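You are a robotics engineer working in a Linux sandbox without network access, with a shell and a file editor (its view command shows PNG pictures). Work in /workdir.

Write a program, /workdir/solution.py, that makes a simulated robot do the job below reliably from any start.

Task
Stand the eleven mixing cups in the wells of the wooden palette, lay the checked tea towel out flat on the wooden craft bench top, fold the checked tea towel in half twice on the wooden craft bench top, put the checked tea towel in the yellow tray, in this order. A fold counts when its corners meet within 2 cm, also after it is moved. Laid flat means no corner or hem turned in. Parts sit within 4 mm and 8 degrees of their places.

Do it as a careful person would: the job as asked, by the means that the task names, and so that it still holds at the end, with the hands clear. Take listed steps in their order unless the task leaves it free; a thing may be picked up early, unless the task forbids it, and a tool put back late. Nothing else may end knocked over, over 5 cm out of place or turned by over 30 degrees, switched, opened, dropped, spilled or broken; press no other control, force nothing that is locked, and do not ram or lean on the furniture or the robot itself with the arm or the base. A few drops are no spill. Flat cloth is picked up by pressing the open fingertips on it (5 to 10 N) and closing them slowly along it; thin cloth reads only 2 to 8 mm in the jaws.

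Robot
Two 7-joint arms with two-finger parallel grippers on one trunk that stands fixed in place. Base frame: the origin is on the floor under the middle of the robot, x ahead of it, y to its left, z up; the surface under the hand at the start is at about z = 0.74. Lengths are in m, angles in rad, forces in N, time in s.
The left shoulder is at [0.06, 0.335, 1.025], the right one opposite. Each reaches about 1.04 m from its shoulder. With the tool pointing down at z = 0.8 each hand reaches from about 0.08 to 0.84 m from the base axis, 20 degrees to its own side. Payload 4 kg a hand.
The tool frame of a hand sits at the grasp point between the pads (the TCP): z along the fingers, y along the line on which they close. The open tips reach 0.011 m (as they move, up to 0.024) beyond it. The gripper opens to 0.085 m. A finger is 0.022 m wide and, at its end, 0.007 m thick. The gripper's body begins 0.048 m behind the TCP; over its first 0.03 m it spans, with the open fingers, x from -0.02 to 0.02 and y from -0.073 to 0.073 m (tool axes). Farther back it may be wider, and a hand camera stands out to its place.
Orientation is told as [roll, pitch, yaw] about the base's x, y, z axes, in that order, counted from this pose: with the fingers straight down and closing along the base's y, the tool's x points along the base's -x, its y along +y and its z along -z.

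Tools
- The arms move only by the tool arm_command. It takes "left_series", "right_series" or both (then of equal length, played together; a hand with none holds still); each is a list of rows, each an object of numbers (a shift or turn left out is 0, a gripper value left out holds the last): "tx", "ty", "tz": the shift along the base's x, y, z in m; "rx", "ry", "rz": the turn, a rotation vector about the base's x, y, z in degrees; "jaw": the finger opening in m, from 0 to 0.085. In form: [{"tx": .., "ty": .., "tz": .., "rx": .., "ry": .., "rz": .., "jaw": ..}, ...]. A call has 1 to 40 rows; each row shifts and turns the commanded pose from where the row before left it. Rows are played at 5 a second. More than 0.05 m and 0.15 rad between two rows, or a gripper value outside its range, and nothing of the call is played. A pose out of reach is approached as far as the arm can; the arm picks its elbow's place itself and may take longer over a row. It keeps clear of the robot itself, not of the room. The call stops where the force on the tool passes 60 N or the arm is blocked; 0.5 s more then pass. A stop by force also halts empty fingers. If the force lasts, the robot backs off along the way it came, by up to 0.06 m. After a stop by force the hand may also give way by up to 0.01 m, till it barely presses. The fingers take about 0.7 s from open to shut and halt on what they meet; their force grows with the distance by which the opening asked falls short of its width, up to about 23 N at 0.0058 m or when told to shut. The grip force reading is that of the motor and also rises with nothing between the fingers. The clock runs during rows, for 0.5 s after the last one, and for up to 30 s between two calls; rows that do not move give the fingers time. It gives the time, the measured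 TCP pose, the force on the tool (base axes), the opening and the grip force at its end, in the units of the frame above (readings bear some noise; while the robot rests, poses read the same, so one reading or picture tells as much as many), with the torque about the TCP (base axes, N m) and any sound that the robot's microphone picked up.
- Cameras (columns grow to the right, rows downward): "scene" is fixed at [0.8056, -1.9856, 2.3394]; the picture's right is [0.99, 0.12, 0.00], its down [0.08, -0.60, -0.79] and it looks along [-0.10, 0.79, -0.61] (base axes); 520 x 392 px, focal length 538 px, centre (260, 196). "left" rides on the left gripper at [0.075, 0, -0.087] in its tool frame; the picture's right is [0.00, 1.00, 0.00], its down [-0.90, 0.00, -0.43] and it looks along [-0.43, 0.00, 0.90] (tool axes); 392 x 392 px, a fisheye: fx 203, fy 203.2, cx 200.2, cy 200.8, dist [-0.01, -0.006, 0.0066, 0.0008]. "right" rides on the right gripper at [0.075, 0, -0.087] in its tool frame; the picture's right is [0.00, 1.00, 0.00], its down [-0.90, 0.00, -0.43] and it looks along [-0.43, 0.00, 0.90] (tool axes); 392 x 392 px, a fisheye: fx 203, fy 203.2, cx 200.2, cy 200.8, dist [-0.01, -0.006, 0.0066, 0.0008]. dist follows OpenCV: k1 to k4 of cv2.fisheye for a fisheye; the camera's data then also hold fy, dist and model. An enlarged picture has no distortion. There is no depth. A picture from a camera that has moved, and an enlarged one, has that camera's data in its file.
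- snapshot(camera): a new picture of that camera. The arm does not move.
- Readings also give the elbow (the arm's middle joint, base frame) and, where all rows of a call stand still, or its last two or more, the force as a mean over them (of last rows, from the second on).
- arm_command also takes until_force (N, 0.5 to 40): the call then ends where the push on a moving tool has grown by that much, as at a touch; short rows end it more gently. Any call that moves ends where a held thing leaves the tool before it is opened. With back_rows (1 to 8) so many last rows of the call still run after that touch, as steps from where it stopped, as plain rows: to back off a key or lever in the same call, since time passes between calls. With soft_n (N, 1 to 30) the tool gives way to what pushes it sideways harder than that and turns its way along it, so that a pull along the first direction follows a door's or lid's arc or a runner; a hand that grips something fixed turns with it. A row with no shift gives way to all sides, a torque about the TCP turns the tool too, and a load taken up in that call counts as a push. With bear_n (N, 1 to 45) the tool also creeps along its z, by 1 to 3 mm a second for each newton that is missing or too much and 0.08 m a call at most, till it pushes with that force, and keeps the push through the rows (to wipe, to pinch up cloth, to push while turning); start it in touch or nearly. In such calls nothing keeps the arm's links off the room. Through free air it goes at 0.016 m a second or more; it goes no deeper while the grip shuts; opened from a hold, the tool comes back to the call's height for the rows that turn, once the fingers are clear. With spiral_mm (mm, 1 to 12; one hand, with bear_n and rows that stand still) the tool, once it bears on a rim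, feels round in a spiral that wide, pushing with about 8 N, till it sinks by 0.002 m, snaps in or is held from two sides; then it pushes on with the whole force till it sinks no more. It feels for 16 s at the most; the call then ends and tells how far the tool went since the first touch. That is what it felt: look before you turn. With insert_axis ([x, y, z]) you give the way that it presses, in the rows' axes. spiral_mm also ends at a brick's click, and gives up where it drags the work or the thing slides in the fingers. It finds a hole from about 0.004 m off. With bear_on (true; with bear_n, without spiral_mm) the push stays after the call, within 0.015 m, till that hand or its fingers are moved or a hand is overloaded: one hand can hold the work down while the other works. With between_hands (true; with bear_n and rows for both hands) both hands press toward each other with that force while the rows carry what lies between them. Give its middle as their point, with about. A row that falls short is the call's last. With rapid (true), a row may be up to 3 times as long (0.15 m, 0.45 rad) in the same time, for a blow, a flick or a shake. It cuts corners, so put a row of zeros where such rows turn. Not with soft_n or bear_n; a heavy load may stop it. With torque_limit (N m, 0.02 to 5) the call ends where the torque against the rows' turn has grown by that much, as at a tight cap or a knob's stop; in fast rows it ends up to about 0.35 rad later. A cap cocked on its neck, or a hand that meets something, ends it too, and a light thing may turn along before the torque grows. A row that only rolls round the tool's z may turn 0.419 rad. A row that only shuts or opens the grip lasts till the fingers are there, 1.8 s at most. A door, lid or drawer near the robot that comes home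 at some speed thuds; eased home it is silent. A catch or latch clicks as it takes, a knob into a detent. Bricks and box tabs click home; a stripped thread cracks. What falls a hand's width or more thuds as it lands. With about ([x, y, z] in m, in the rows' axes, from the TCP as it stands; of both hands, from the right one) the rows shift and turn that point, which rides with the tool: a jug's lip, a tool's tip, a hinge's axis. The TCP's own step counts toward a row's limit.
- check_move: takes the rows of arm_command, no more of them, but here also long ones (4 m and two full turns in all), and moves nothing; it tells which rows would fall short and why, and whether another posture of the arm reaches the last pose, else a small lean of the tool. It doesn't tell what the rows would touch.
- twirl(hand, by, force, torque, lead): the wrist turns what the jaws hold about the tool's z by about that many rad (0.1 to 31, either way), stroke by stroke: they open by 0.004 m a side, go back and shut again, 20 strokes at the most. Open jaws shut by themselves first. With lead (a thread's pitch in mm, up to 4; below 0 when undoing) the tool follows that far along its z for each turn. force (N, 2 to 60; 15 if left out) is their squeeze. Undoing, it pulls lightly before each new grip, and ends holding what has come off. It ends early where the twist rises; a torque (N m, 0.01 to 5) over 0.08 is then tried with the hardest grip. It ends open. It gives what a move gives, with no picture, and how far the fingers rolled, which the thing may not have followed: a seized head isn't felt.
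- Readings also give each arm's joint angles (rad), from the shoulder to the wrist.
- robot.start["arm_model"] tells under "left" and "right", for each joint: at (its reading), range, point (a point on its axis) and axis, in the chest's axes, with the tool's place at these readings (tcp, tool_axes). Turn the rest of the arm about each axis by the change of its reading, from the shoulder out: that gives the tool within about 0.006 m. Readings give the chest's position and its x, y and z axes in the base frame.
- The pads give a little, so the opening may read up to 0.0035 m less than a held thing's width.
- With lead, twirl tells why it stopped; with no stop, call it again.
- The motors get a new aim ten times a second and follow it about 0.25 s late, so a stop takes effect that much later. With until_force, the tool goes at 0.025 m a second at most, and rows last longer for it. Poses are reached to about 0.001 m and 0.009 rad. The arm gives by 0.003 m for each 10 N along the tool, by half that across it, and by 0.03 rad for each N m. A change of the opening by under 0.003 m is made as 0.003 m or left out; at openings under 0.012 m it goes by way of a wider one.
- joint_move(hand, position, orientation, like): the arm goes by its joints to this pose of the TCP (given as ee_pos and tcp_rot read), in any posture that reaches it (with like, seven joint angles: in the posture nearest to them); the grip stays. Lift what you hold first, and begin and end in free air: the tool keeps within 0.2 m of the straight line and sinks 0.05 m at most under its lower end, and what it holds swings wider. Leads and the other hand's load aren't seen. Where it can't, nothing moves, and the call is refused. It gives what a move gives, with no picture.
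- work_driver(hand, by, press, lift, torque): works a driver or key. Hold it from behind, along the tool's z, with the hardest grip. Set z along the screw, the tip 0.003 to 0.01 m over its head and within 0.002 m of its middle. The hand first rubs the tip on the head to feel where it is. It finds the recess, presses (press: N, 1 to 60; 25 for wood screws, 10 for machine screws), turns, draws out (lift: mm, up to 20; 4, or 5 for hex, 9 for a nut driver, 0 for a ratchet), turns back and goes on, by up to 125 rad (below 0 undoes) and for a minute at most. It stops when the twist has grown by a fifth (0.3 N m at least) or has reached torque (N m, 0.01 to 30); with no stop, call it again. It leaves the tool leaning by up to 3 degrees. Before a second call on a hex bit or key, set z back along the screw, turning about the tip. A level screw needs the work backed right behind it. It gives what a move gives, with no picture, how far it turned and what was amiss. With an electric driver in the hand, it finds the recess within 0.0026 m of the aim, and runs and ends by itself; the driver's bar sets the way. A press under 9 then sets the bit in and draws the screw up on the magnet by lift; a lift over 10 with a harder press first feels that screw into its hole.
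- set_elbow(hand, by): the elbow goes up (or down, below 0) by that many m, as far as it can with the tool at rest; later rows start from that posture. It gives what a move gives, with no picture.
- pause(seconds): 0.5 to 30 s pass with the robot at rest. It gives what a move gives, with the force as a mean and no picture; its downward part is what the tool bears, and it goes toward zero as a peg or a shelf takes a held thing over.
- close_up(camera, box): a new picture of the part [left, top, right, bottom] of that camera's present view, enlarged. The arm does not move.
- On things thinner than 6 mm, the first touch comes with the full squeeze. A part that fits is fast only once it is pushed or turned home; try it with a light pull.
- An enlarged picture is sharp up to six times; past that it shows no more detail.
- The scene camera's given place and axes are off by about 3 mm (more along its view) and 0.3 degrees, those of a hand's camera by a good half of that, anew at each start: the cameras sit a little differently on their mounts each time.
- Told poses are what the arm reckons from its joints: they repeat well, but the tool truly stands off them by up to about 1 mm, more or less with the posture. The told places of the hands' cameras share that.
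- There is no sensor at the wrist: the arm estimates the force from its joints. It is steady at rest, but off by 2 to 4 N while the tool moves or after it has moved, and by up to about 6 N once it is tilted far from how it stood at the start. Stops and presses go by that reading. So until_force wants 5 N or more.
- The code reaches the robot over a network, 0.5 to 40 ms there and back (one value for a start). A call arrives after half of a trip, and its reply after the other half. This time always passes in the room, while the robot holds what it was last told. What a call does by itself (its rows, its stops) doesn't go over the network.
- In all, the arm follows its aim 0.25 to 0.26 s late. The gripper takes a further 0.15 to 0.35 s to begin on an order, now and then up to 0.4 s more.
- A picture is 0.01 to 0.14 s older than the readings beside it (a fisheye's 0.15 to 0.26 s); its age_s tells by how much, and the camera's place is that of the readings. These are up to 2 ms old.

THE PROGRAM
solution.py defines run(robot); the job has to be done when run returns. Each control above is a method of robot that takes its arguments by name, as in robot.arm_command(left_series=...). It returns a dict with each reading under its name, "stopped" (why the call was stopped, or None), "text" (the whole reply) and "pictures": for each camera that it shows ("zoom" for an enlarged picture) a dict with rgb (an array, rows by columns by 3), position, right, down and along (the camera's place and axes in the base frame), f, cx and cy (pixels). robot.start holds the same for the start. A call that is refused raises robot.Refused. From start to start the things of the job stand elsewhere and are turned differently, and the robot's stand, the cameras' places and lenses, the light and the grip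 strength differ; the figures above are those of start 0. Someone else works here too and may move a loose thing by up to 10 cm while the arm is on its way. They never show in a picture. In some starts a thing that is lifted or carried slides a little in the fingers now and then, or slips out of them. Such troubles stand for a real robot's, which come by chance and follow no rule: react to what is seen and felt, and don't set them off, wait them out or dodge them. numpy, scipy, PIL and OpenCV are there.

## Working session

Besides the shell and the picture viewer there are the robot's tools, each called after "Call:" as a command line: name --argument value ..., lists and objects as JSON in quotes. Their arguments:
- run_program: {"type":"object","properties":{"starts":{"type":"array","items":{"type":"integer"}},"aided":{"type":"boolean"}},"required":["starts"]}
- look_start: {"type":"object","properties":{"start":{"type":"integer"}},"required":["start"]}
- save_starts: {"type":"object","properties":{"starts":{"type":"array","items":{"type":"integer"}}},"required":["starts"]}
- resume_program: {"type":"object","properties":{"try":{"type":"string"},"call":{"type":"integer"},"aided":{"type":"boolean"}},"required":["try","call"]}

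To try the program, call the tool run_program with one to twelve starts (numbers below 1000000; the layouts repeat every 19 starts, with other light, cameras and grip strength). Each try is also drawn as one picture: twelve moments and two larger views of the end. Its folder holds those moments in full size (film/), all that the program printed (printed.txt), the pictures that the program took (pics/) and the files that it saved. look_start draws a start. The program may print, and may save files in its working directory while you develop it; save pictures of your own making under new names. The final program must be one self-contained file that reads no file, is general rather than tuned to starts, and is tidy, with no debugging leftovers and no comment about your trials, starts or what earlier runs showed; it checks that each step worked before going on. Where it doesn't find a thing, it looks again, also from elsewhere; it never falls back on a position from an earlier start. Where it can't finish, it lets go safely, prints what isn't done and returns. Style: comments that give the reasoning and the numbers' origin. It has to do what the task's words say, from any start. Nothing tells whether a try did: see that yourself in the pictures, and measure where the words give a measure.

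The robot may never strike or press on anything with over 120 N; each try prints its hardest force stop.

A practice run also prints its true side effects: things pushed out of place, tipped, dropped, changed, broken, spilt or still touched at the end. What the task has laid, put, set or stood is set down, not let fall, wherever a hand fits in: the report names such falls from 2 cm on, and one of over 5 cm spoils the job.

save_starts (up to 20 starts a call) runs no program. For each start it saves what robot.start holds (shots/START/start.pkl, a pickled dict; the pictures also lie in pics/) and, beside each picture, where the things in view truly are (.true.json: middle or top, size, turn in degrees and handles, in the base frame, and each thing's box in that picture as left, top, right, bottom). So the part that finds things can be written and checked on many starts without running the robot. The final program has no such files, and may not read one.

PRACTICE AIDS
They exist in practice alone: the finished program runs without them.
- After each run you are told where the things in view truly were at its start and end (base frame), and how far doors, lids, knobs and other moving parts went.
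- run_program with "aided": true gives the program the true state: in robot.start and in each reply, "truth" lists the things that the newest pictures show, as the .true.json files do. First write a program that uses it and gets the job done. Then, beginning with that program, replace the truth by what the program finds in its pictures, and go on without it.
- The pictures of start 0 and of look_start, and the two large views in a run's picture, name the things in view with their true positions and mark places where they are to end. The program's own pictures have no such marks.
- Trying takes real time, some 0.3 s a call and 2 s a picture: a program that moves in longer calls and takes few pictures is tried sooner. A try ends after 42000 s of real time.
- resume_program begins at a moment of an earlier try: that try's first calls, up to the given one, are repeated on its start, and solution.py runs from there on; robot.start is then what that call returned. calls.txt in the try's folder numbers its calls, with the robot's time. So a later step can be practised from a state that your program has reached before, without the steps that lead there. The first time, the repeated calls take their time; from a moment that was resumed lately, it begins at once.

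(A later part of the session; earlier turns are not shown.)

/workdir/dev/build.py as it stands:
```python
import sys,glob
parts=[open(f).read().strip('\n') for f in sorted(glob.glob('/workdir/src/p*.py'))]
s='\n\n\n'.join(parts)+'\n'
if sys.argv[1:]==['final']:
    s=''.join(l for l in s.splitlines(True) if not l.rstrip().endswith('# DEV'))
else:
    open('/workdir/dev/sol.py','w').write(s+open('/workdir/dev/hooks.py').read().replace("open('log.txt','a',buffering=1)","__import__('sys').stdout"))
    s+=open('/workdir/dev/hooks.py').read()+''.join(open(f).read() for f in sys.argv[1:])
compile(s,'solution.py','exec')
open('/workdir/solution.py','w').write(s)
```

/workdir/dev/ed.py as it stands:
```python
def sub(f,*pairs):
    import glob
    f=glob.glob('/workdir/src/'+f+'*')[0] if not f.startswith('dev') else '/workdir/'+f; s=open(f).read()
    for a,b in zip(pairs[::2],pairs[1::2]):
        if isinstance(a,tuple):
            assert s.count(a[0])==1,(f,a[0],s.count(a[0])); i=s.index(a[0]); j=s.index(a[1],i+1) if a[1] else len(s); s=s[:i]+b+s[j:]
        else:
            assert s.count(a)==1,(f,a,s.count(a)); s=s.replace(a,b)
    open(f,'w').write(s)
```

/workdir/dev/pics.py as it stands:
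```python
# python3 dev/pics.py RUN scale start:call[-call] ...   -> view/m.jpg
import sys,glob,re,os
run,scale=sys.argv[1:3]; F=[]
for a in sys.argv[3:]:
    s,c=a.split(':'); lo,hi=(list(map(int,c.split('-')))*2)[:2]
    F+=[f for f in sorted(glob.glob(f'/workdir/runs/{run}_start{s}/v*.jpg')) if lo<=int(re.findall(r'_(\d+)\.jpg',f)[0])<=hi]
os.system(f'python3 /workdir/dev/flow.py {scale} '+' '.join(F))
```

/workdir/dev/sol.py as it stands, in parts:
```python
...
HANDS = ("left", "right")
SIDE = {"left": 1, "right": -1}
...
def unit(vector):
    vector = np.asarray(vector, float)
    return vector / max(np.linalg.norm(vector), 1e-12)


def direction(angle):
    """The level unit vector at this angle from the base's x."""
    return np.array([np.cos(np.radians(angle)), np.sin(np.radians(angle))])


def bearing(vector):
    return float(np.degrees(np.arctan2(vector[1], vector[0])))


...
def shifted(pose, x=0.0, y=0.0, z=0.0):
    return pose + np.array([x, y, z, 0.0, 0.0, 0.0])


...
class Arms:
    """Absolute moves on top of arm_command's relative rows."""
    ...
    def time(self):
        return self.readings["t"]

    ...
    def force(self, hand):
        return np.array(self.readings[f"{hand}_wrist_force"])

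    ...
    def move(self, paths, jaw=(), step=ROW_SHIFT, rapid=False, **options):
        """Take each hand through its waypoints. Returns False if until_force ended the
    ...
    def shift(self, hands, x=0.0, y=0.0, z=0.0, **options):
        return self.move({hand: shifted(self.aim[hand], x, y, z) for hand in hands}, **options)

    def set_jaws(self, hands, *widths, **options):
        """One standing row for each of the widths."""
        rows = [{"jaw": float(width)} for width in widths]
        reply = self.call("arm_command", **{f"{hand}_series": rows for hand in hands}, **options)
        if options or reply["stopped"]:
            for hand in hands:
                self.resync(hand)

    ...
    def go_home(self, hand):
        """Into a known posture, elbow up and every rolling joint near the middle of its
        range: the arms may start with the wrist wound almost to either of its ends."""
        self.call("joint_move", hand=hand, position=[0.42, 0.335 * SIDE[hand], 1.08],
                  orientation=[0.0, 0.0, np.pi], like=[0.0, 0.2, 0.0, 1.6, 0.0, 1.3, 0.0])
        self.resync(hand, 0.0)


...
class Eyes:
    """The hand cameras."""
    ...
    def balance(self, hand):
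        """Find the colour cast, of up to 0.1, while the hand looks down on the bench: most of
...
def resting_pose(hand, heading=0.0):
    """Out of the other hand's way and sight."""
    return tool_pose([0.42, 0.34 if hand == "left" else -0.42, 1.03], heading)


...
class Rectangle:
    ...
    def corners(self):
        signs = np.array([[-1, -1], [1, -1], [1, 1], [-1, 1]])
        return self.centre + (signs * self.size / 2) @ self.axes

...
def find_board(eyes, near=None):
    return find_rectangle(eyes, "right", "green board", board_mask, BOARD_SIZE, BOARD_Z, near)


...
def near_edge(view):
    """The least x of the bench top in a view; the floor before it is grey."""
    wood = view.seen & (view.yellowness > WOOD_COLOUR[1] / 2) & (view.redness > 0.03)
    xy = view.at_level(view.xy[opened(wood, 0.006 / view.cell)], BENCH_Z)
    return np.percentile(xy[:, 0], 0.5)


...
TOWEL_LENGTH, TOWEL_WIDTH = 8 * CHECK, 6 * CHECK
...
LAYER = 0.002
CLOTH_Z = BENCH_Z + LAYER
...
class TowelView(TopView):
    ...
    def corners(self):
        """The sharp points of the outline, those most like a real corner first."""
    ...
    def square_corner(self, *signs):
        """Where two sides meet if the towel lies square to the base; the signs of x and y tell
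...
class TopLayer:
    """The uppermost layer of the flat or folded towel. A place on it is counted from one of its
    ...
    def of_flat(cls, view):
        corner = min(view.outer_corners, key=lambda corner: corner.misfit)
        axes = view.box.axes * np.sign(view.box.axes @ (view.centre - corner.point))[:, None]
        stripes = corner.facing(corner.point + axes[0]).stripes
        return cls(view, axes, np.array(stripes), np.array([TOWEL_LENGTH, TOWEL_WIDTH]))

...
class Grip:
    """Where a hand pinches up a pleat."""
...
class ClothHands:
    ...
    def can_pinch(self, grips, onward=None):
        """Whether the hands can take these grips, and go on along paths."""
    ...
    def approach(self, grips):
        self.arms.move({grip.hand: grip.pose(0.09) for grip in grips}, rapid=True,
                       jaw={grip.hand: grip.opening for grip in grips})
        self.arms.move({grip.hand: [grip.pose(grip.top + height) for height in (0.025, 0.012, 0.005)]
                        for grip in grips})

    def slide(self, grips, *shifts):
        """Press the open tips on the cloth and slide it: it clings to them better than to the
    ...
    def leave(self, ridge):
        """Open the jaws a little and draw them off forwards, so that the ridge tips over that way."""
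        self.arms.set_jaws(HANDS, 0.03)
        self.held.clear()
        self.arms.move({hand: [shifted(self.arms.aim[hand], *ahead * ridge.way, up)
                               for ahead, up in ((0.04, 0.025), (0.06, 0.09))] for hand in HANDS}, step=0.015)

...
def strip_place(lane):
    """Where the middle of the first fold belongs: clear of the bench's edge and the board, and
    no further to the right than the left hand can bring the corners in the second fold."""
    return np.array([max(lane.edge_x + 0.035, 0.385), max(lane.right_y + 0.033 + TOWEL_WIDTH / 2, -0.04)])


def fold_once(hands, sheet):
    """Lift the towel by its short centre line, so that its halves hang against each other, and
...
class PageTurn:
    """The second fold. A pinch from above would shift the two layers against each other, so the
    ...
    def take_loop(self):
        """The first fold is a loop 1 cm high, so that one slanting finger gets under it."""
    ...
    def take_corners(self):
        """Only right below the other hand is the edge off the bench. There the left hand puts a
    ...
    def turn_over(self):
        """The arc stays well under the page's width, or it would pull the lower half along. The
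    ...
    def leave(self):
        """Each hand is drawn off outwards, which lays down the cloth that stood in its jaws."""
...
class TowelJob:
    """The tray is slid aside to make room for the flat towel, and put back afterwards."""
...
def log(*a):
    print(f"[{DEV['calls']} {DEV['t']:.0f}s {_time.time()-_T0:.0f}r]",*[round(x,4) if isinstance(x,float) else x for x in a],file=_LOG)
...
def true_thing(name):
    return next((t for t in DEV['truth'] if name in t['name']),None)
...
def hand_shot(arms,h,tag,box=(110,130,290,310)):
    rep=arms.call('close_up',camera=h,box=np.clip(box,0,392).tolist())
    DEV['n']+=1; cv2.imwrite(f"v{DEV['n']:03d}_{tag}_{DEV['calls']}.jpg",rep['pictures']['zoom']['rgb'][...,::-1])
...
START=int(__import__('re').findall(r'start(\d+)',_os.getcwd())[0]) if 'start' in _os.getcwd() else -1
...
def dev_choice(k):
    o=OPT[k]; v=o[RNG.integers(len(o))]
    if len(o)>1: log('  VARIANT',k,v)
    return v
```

```bash
cd /workdir; cat > dev/y12.py <<'E'
# resume harness: finds the board and the tray anew
def setup(robot):
    global _T0
    _T0=_time.time()
    eyes=Eyes(Arms(robot)); arms=eyes.arms
    for h in HANDS[::-1]: arms.go_home(h); eyes.balance(h)
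    arms.move({"left": resting_pose("left")}, rapid=True)
    board,view=find_board(eyes)
    job=TowelJob(eyes,board,near_edge(view),set()); DEV['arms']=arms
    return job
def run(robot):
    import traceback
    try: experiment(setup(robot))
    except Exception: log('CRASH',traceback.format_exc()[-700:])
def true_shear():
    C=np.array(true_thing('tea towel')['own_corners'])*1000
    return round((np.sum((C[0]-C[2])**2)-np.sum((C[1]-C[3])**2))/4/293,1),(C[:,2]-741).round()
E
cat > dev/e23.py <<'E'
def shear(view):
    P=np.array([c.point for c in view.outer_corners])
    return (np.sum((P[0]-P[2])**2)-np.sum((P[1]-P[3])**2))/4/TOWEL_WIDTH
def pull(hands,corners,by,body):
    arms=hands.arms; corners=sorted(corners,key=lambda c:-c.point[1])
    out=unit(corners[0].point-corners[1].point)
    if body:
        grips=[Grip(h,c.point+0.07*c.inward,direction(bearing(out)+90),np.zeros(2),0.03) for h,c in zip(HANDS,corners)]
    else:
        grips=[Grip(h,c.point+0.032*c.inward,direction(bearing(c.inward)+90),np.zeros(2),0.0,travel=-0.024*c.inward) for h,c in zip(HANDS,corners)]
    if not hands.can_pinch(grips): return log('cannot')
    hands.approach(grips)
    if not body: arms.move({g.hand:shifted(arms.aim[g.hand],*g.travel) for g in grips},step=0.006)
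    arms.set_jaws(HANDS,*[grips[0].opening]*4,bear_n=9)
    if by:
        arms.move({h:[shifted(arms.aim[h],*(SIDE[h]*by/2*out))]*3 for h in HANDS},step=0.002,bear_n=9)
    log('pulled',body,by,[arms.force(h) for h in HANDS])
    arms.shift(HANDS,z=0.08)
def look(hands,tag):
    v=hands.look(); log('#',tag,'shear seen %.1f'%(1000*shear(v)),'true',true_shear()); return v
def short(v):
    C=v.outer_corners
    return (C[1],C[3]) if shear(v)>0 else (C[0],C[2])
def experiment(job):
    hands=job.hands; v=look(hands,'start')
    pull(hands,short(v),0,False); v=look(hands,'pressed')
    for extra in (0.003,0.008,0.014):
        if abs(shear(v))<0.003: break
        pull(hands,short(v),0.5*abs(shear(v))+extra,BODY); v=look(hands,'pulled')
    carry=hands.carry
    def c2(ridge,stations):
        carry(ridge,stations)
        if stations[-1][1]>0.1:
            for h in HANDS: hand_shot(hands.arms,h,'hang',(60,60,340,340))
    hands.carry=c2
    strip=fold_once(hands,TopLayer.of_flat(v))
    hands.look(strip_place(hands.lane)+(0.1,0),0.33,CLOTH_Z+LAYER)
BODY=START==708
E
python3 dev/build.py dev/y12.py dev/e23.py
```

```text
(no output)
```

Call:
resume_program --try "074_start708" --call 548 --aided true

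```text
start 708: the program ran to its end; ended at 866 s after 94 calls; force stops 0; side effects: towel tray was pushed out of place; picture: runs/075_start708/film.png
truly, at the start (base frame, m): mixing cup middle [0.368, -0.331, 0.764], turned -90.0 degrees; mixing cup middle [0.368, -0.397, 0.764], turned -90.0 degrees; mixing cup middle [0.336, -0.478, 0.764], turned -91.0 degrees; mixing cup middle [0.368, -0.529, 0.764], turned -90.0 degrees; mixing cup middle [0.422, -0.309, 0.764], turned -26.0 degrees; mixing cup middle [0.428, -0.379, 0.764], turned -16.0 degrees; mixing cup middle [0.416, -0.549, 0.764], turned 102.0 degrees; mixing cup middle [0.48, -0.331, 0.764], turned -90.0 degrees; mixing cup middle [0.48, -0.397, 0.764], turned -90.0 degrees; mixing cup middle [0.417, -0.488, 0.764], turned 96.0 degrees; mixing cup middle [0.48, -0.529, 0.764], turned -90.0 degrees; checked tea towel middle [0.54, -0.084, 0.758], its own corners [[0.523, -0.113, 0.741], [0.479, 0.004, 0.741], [0.54, 0.028, 0.741], [0.642, -0.193, 0.741]], 28% lying open; wooden craft bench top top [0.695, -0.105, 0.74], turned -90.0 degrees; towel tray top [0.502, 0.22, 0.744], turned -77.0 degrees; cup board middle [0.51, -0.43, 0.748], turned -90.0 degrees; wooden palette middle [0.6, -0.43, 0.758], turned -90.0 degrees
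truly, at the end (base frame, m): mixing cup middle [0.553, -0.404, 0.769], turned -89.0 degrees; mixing cup middle [0.554, -0.507, 0.769], turned -90.0 degrees; mixing cup middle [0.552, -0.352, 0.769], turned -91.0 degrees; mixing cup middle [0.552, -0.456, 0.769], turned -90.0 degrees; mixing cup middle [0.6, -0.481, 0.769], turned -26.0 degrees; mixing cup middle [0.648, -0.352, 0.769], turned -11.0 degrees; mixing cup middle [0.601, -0.378, 0.769], turned 101.0 degrees; mixing cup middle [0.649, -0.456, 0.769], turned -90.0 degrees; mixing cup middle [0.648, -0.508, 0.769], turned -90.0 degrees; mixing cup middle [0.599, -0.43, 0.769], turned 96.0 degrees; mixing cup middle [0.649, -0.404, 0.769], turned -86.0 degrees; checked tea towel middle [0.483, -0.037, 0.744], its own corners [[0.557, 0.12, 0.746], [0.578, 0.109, 0.741], [0.583, -0.186, 0.741], [0.564, -0.158, 0.741]], 51% lying open; wooden craft bench top top [0.695, -0.105, 0.74], turned -90.0 degrees; towel tray top [0.501, 0.357, 0.744], turned -90.0 degrees; yellow tray middle [0.501, 0.357, 0.752], turned -90.0 degrees; cup board middle [0.51, -0.43, 0.748], turned -90.0 degrees
```

```bash
cd /workdir; ls runs | tail -3; cut -c1-260 runs/075_start708/log.txt | grep -v "^.*look \[" ; python3 dev/pics.py 075 0.7 708:0-200
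```

```text
074_start713
074_start714
075_start708
[3 752s 6r] cast right [0.0645 0.0867]
[6 758s 13r] cast left [0.087  0.0773]
[10 762s 17r] green board Rectangle(centre=array([ 0.51 , -0.426]), angle=0.0, size=(0.342, 0.264))
[13 765s 22r] green board Rectangle(centre=array([ 0.5108, -0.4275]), angle=0.0, size=(0.3435, 0.264))
[17 770s 29r] yellow tray Rectangle(centre=array([0.5002, 0.357 ]), angle=0.0, size=(0.2655, 0.216))
[24 775s 37r]   TRUE  [[0.387, -0.255, 0.741], [0.384, 0.135, 0.741], [0.678, 0.148, 0.741], [0.67, -0.242, 0.753]] 0.96 0.753
[24 775s 37r] # start shear seen 16.3 true (19.6, array([ 0.,  0.,  0., 12.]))
[29 784s 65r] pulled False 0 [array([-0.4,  1.2,  9.6]), array([-2.4, -1.8,  8.3])]
[37 791s 81r]   TRUE  [[0.387, -0.255, 0.741], [0.384, 0.135, 0.741], [0.678, 0.148, 0.741], [0.67, -0.242, 0.752]] 0.96 0.752
[37 791s 81r] # pressed shear seen 16.3 true (19.7, array([ 0.,  0.,  0., 11.]))
[42 798s 104r] pulled True 0.0112 [array([ 2.4, -1.8,  7.7]), array([-2.6,  2.7,  8.5])]
[50 803s 116r]   TRUE  [[0.387, -0.255, 0.741], [0.383, 0.136, 0.741], [0.678, 0.148, 0.741], [0.673, -0.244, 0.752]] 0.97 0.752
[50 803s 116r] # pulled shear seen 12.3 true (15.8, array([ 0.,  0.,  0., 11.]))
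[55 812s 147r] pulled True 0.0141 [array([ 1.8, -1. ,  8.7]), array([-1. ,  2.5,  9.2])]
[63 816s 157r]   TRUE  [[0.387, -0.254, 0.741], [0.382, 0.139, 0.741], [0.677, 0.147, 0.741], [0.676, -0.245, 0.753]] 0.98 0.753
[63 816s 157r] # pulled shear seen 6.5 true (9.3, array([ 0.,  0.,  0., 12.]))
[68 824s 187r] pulled True 0.0172 [array([ 0.4, -0.5, 10.6]), array([-2.5,  1.5,  9.6])]
[76 829s 199r]   TRUE  [[0.39, -0.25, 0.741], [0.381, 0.139, 0.741], [0.674, 0.144, 0.741], [0.679, -0.247, 0.753]] 0.96 0.753
[76 829s 199r] # pulled shear seen -4.9 true (-1.8, array([ 0.,  0.,  0., 12.]))
[76 829s 199r] == fold 1 -89 [-2.  5.]
[77 829s 200r]   ridge [('left', array([ 0.431 , -0.0537]), -1, 10), ('right', array([ 0.6377, -0.0557]), 179, 0)]
[80 846s 305r] pinched [('left', array([ 0.431 , -0.0537]), 0.0043, array([ 0.1, -1.2, 10.6]), 0.7662), ('right', array([ 0.6377, -0.0557]), 0.0035, array([-0.9, -0.5,  8.5]), 0.7654)]
[81 848s 319r]   lifted [0.0023, 0.002]
[82 855s 368r]   tips [array([0.6815, 0.0634, 0.9572]), array([ 0.6809, -0.1434,  0.9539])] [0.002, 0.002]
[82 855s 368r]   TRUE carried [[0.694, 0.119, 0.786], [0.701, 0.097, 0.775], [0.696, -0.181, 0.772], [0.673, -0.16, 0.774]] 0.11 0.971
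[85 860s 405r]   tips [array([0.4016, 0.0633, 0.7608]), array([ 0.4014, -0.1434,  0.7585])] [0.002, 0.002]
[85 860s 405r]   TRUE carried [[0.557, 0.12, 0.746], [0.578, 0.109, 0.741], [0.583, -0.186, 0.741], [0.564, -0.158, 0.741]] 0.49 0.774
[94 866s 421r]   TRUE  [[0.557, 0.12, 0.746], [0.578, 0.109, 0.741], [0.583, -0.186, 0.741], [0.564, -0.158, 0.741]] 0.51 0.766
(552, 1867, 3)
```

View /workdir/view/m.jpg

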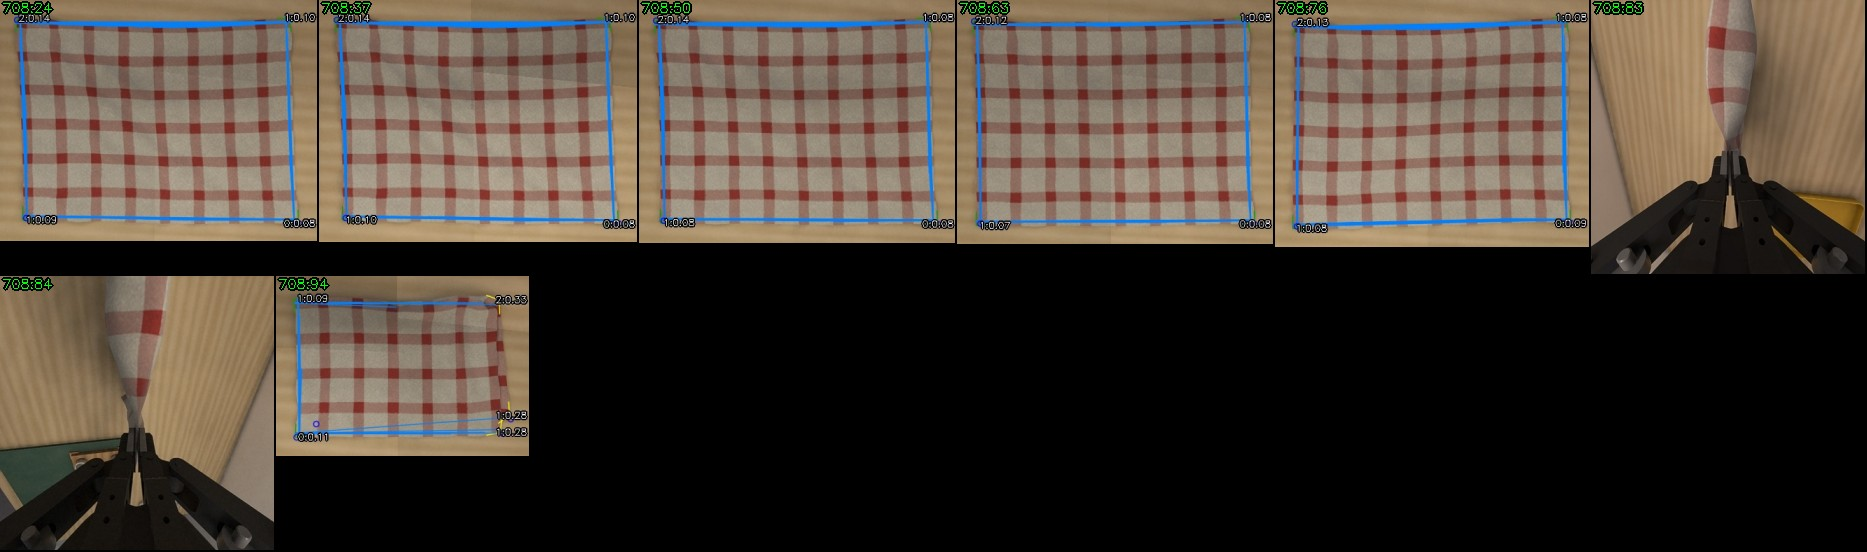

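```bash
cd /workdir
python3 - <<'E'
import sys; sys.path.insert(0,'dev')
from ed import sub
sub('p8','''        self.goals = {"left": view.square_corner(1, -1) + (-0.032, 0.039),
                      "right": view.square_corner(-1, -1) + (0.014, 0.024)}
''','''        self.goals = {"left": view.square_corner(1, -1) + (-0.029, 0.045),
                      "right": view.square_corner(-1, -1) + (0.017, 0.030)}
        # The roll of the right hand gives 8 mm of slack; with any more span the edge is taut.
        taut = self.goals["left"][0] - (self.grips["left"] - self.grips["right"])[0] - 0.005
        self.goals["right"][0] = max(self.goals["right"][0], taut)
''',"depth = dev_choice('depth3')","depth = 0.03")
E
cat > dev/e24.py <<'E'
def experiment(job):
    hands=job.hands; mid=strip_place(hands.lane)+(0.1,0)
    v=hands.look(mid,0.33,CLOTH_Z+LAYER)
    for shifts in ([(0,0.012),(0,0.012)],[(-0.015,0),(-0.007,0)]):
        P=[v.square_corner(1,1)+(-0.035,-0.05),v.square_corner(1,-1)+(-0.035,0.035)]
        grips=[Grip(h,p,direction(90),np.zeros(2),0.02) for h,p in zip(HANDS,P)]
        log(P,hands.can_pinch(grips))
        hands.slide(grips,np.array(shifts))
        v=hands.look(mid,0.33,CLOTH_Z+LAYER)
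    turn=PageTurn(hands,v); turn.take_loop(); turn.take_corners(); turn.turn_over(); turn.leave()
    v=hands.look(mid-(0,0.07),0.3,CLOTH_Z+3*LAYER)
    g=[Grip('right',v.square_corner(1,-1)+(-0.035,0.045),direction(90),np.zeros(2),0.02)]
    hands.slide(g,np.array([(0,0.008)]))
    v=hands.look(mid-(0,0.07),0.3,CLOTH_Z+3*LAYER)
E
python3 dev/build.py dev/y12.py dev/e24.py; tail -2 runs/075_start708/calls.txt
```

```text
641 866.4 s close_up
642 866.4 s close_up
```

Call:
resume_program --try "075_start708" --call 94 --aided true

```text
start 708: the program ran to its end; ended at 136 s after 27 calls; force stops 0; side effects: none; picture: runs/076_start708/film.png
truly, at the start (base frame, m): mixing cup middle [0.368, -0.331, 0.764], turned -90.0 degrees; mixing cup middle [0.368, -0.397, 0.764], turned -90.0 degrees; mixing cup middle [0.336, -0.478, 0.764], turned -91.0 degrees; mixing cup middle [0.368, -0.529, 0.764], turned -90.0 degrees; mixing cup middle [0.422, -0.309, 0.764], turned -26.0 degrees; mixing cup middle [0.428, -0.379, 0.764], turned -16.0 degrees; mixing cup middle [0.416, -0.549, 0.764], turned 102.0 degrees; mixing cup middle [0.48, -0.331, 0.764], turned -90.0 degrees; mixing cup middle [0.48, -0.397, 0.764], turned -90.0 degrees; mixing cup middle [0.417, -0.488, 0.764], turned 96.0 degrees; mixing cup middle [0.48, -0.529, 0.764], turned -90.0 degrees; checked tea towel middle [0.54, -0.084, 0.758], its own corners [[0.523, -0.113, 0.741], [0.479, 0.004, 0.741], [0.54, 0.028, 0.741], [0.642, -0.193, 0.741]], 28% lying open; wooden craft bench top top [0.695, -0.105, 0.74], turned -90.0 degrees; towel tray top [0.502, 0.22, 0.744], turned -77.0 degrees; cup board middle [0.51, -0.43, 0.748], turned -90.0 degrees; wooden palette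 middle [0.6, -0.43, 0.758], turned -90.0 degrees
truly, at the end (base frame, m): mixing cup middle [0.368, -0.331, 0.764], turned -90.0 degrees; mixing cup middle [0.368, -0.397, 0.764], turned -90.0 degrees; mixing cup middle [0.336, -0.478, 0.764], turned -91.0 degrees; mixing cup middle [0.368, -0.529, 0.764], turned -90.0 degrees; mixing cup middle [0.422, -0.309, 0.764], turned -26.0 degrees; mixing cup middle [0.648, -0.352, 0.769], turned -11.0 degrees; mixing cup middle [0.416, -0.549, 0.764], turned 102.0 degrees; mixing cup middle [0.649, -0.456, 0.769], turned -90.0 degrees; mixing cup middle [0.648, -0.508, 0.769], turned -90.0 degrees; mixing cup middle [0.417, -0.488, 0.764], turned 96.0 degrees; mixing cup middle [0.649, -0.404, 0.769], turned -86.0 degrees; checked tea towel middle [0.54, -0.084, 0.758], its own corners [[0.523, -0.113, 0.741], [0.479, 0.004, 0.741], [0.54, 0.028, 0.741], [0.642, -0.193, 0.741]], 28% lying open; wooden craft bench top top [0.695, -0.105, 0.74], turned -90.0 degrees; towel tray top [0.502, 0.22, 0.744], turned -77.0 degrees; yellow tray middle [0.502, 0.22, 0.752], turned -77.0 degrees; cup board middle [0.51, -0.43, 0.748], turned -90.0 degrees
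```

Call:
resume_program --try "075_start708" --call 642 --aided true

```text
start 708: the program ran to its end; ended at 969 s after 91 calls; force stops 0; side effects: towel tray was pushed out of place; picture: runs/077_start708/film.png
truly, at the start (base frame, m): mixing cup middle [0.368, -0.331, 0.764], turned -90.0 degrees; mixing cup middle [0.368, -0.397, 0.764], turned -90.0 degrees; mixing cup middle [0.336, -0.478, 0.764], turned -91.0 degrees; mixing cup middle [0.368, -0.529, 0.764], turned -90.0 degrees; mixing cup middle [0.422, -0.309, 0.764], turned -26.0 degrees; mixing cup middle [0.428, -0.379, 0.764], turned -16.0 degrees; mixing cup middle [0.416, -0.549, 0.764], turned 102.0 degrees; mixing cup middle [0.48, -0.331, 0.764], turned -90.0 degrees; mixing cup middle [0.48, -0.397, 0.764], turned -90.0 degrees; mixing cup middle [0.417, -0.488, 0.764], turned 96.0 degrees; mixing cup middle [0.48, -0.529, 0.764], turned -90.0 degrees; checked tea towel middle [0.54, -0.084, 0.758], its own corners [[0.523, -0.113, 0.741], [0.479, 0.004, 0.741], [0.54, 0.028, 0.741], [0.642, -0.193, 0.741]], 28% lying open; wooden craft bench top top [0.695, -0.105, 0.74], turned -90.0 degrees; towel tray top [0.502, 0.22, 0.744], turned -77.0 degrees; cup board middle [0.51, -0.43, 0.748], turned -90.0 degrees; wooden palette middle [0.6, -0.43, 0.758], turned -90.0 degrees
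truly, at the end (base frame, m): mixing cup middle [0.553, -0.404, 0.769], turned -89.0 degrees; mixing cup middle [0.554, -0.507, 0.769], turned -90.0 degrees; mixing cup middle [0.552, -0.352, 0.769], turned -91.0 degrees; mixing cup middle [0.552, -0.456, 0.769], turned -90.0 degrees; mixing cup middle [0.6, -0.481, 0.769], turned -26.0 degrees; mixing cup middle [0.601, -0.378, 0.769], turned 101.0 degrees; mixing cup middle [0.649, -0.456, 0.769], turned -90.0 degrees; mixing cup middle [0.648, -0.508, 0.769], turned -90.0 degrees; mixing cup middle [0.599, -0.43, 0.769], turned 96.0 degrees; checked tea towel middle [0.466, -0.101, 0.747], its own corners [[0.555, -0.166, 0.747], [0.559, -0.159, 0.747], [0.58, -0.155, 0.741], [0.557, -0.132, 0.741]], 26% lying open; wooden craft bench top top [0.695, -0.105, 0.74], turned -90.0 degrees; towel tray top [0.501, 0.357, 0.744], turned -90.0 degrees; yellow tray middle [0.501, 0.357, 0.752], turned -90.0 degrees; cup board middle [0.51, -0.43, 0.748], turned -90.0 degrees; wooden palette middle [0.6, -0.43, 0.758], turned -90.0 degrees
```

```bash
cd /workdir; cut -c1-260 runs/077_start708/log.txt | grep -v "^.*look \[" | tail -n +5; python3 dev/pics.py 077 1.0 708:0-200
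```

```text
[17 889s 29r] yellow tray Rectangle(centre=array([0.5002, 0.357 ]), angle=0.0, size=(0.2655, 0.216))
[24 893s 36r]   TRUE  [[0.557, 0.12, 0.746], [0.578, 0.109, 0.741], [0.583, -0.186, 0.741], [0.564, -0.158, 0.741]] 0.51 0.766
[25 893s 37r] [array([0.544, 0.067]), array([ 0.548, -0.15 ])] True
[29 898s 51r] slid [array([ 0.7, -1.3,  7.4]), array([-1. , -0.6,  6.8])]
[37 901s 61r]   TRUE  [[0.556, 0.132, 0.746], [0.579, 0.12, 0.741], [0.584, -0.175, 0.741], [0.564, -0.148, 0.741]] 0.51 0.765
[38 901s 61r] [array([0.544, 0.079]), array([ 0.549, -0.14 ])] True
[42 907s 79r] slid [array([1.1, 0.9, 3.7]), array([1.8, 0.8, 5.4])]
[50 911s 89r]   TRUE  [[0.544, 0.132, 0.746], [0.567, 0.12, 0.741], [0.581, -0.174, 0.741], [0.559, -0.147, 0.741]] 0.5 0.765
[50 911s 89r] == fold 2 [0.369 0.111] [0.5675 0.129 ] [ 0.382 -0.182] [ 0.579  -0.1745]
[56 928s 152r]   loop 0.0032
[60 932s 165r]   in [ 1.8  3.5 -3.6] [-1.4 -3.9 -0.9]
[64 938s 201r]   ELBOW y 0.4042
[66 939s 206r]   corners [0.0023, 0.0032]
[66 939s 206r]   TRUE  [[0.54, 0.122, 0.769], [0.55, 0.112, 0.762], [0.579, -0.162, 0.741], [0.556, -0.137, 0.741]] 0.47 0.784
[68 945s 245r]   over [0.0023, 0.0032] [array([ 0.2,  0.7, -1.2]), array([ 1. ,  1.2, -1.2])]
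[68 945s 245r]   TRUE  [[0.548, -0.133, 0.787], [0.558, -0.132, 0.772], [0.578, -0.162, 0.747], [0.556, -0.138, 0.741]] 0.25 0.787
[79 960s 270r]   TRUE  [[0.552, -0.171, 0.746], [0.556, -0.165, 0.747], [0.578, -0.161, 0.742], [0.555, -0.138, 0.741]] 0.26 0.778
[83 965s 284r] slid [array([ 0.1, -3.2,  6.9])]
[91 969s 292r]   TRUE  [[0.555, -0.166, 0.747], [0.559, -0.159, 0.747], [0.58, -0.155, 0.741], [0.557, -0.132, 0.741]] 0.26 0.778
(788, 1885, 3)
```

View /workdir/view/m.jpg

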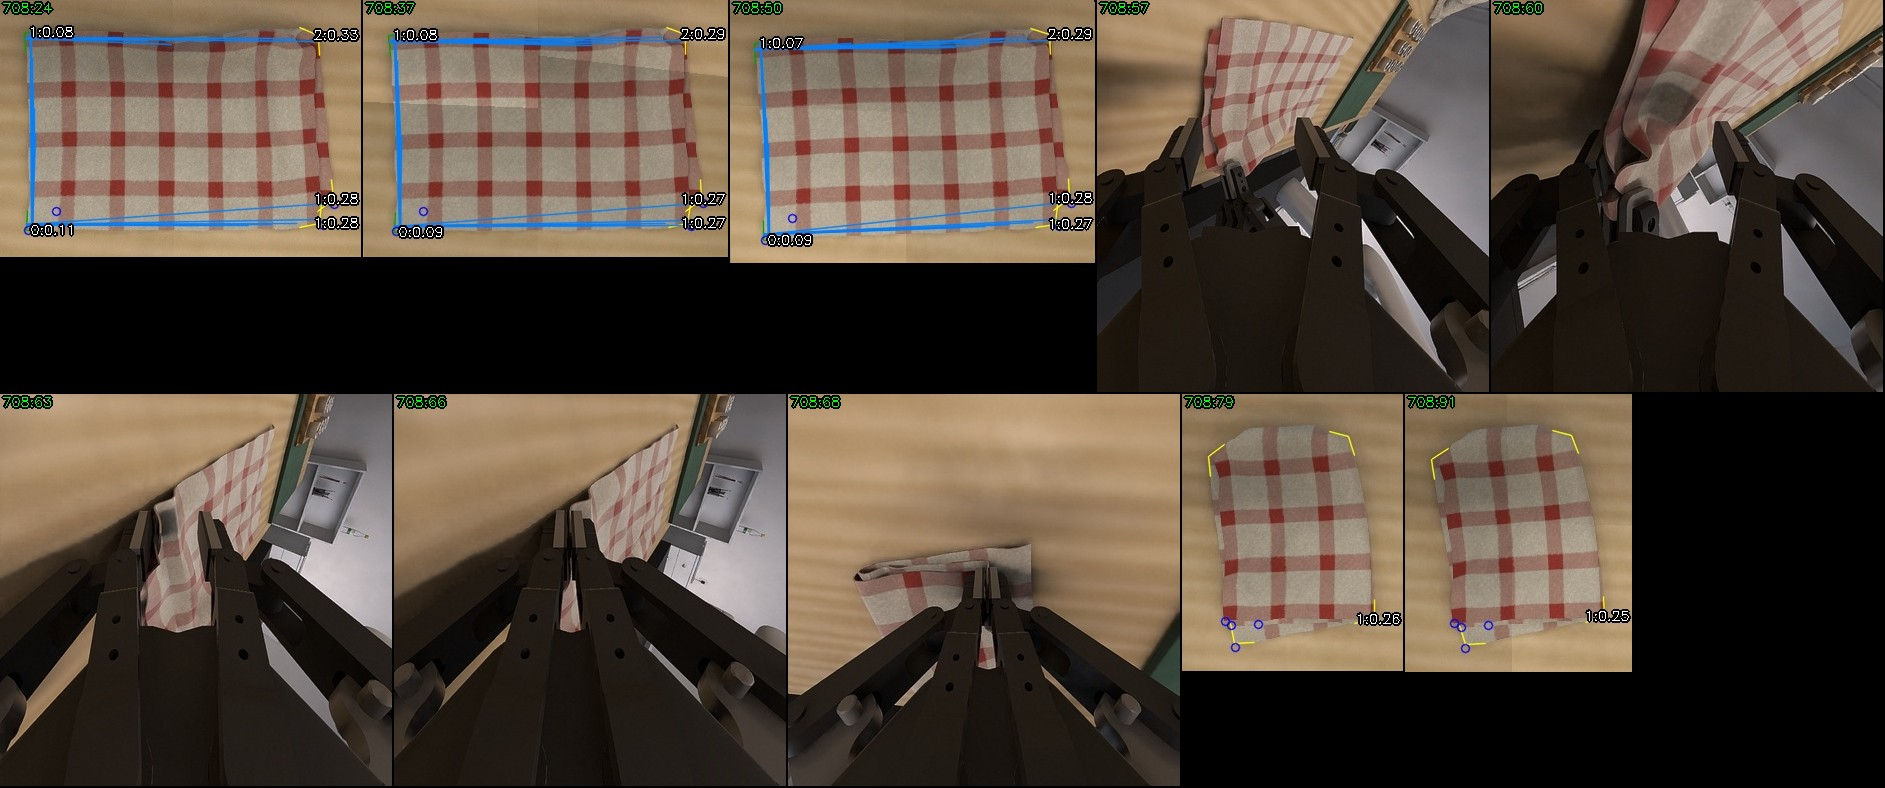

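```bash
cd /workdir; wc -l src/*
```

```text
    76 src/p0_head.py
   243 src/p1_arms.py
   158 src/p2_views.py
   139 src/p3_bench.py
   188 src/p4_cups_seen.py
   277 src/p5_cups_job.py
   293 src/p6_towel_seen.py
   400 src/p7_towel_hands.py
   408 src/p8_towel_job.py
   133 src/p9_run.py
  2315 total
```

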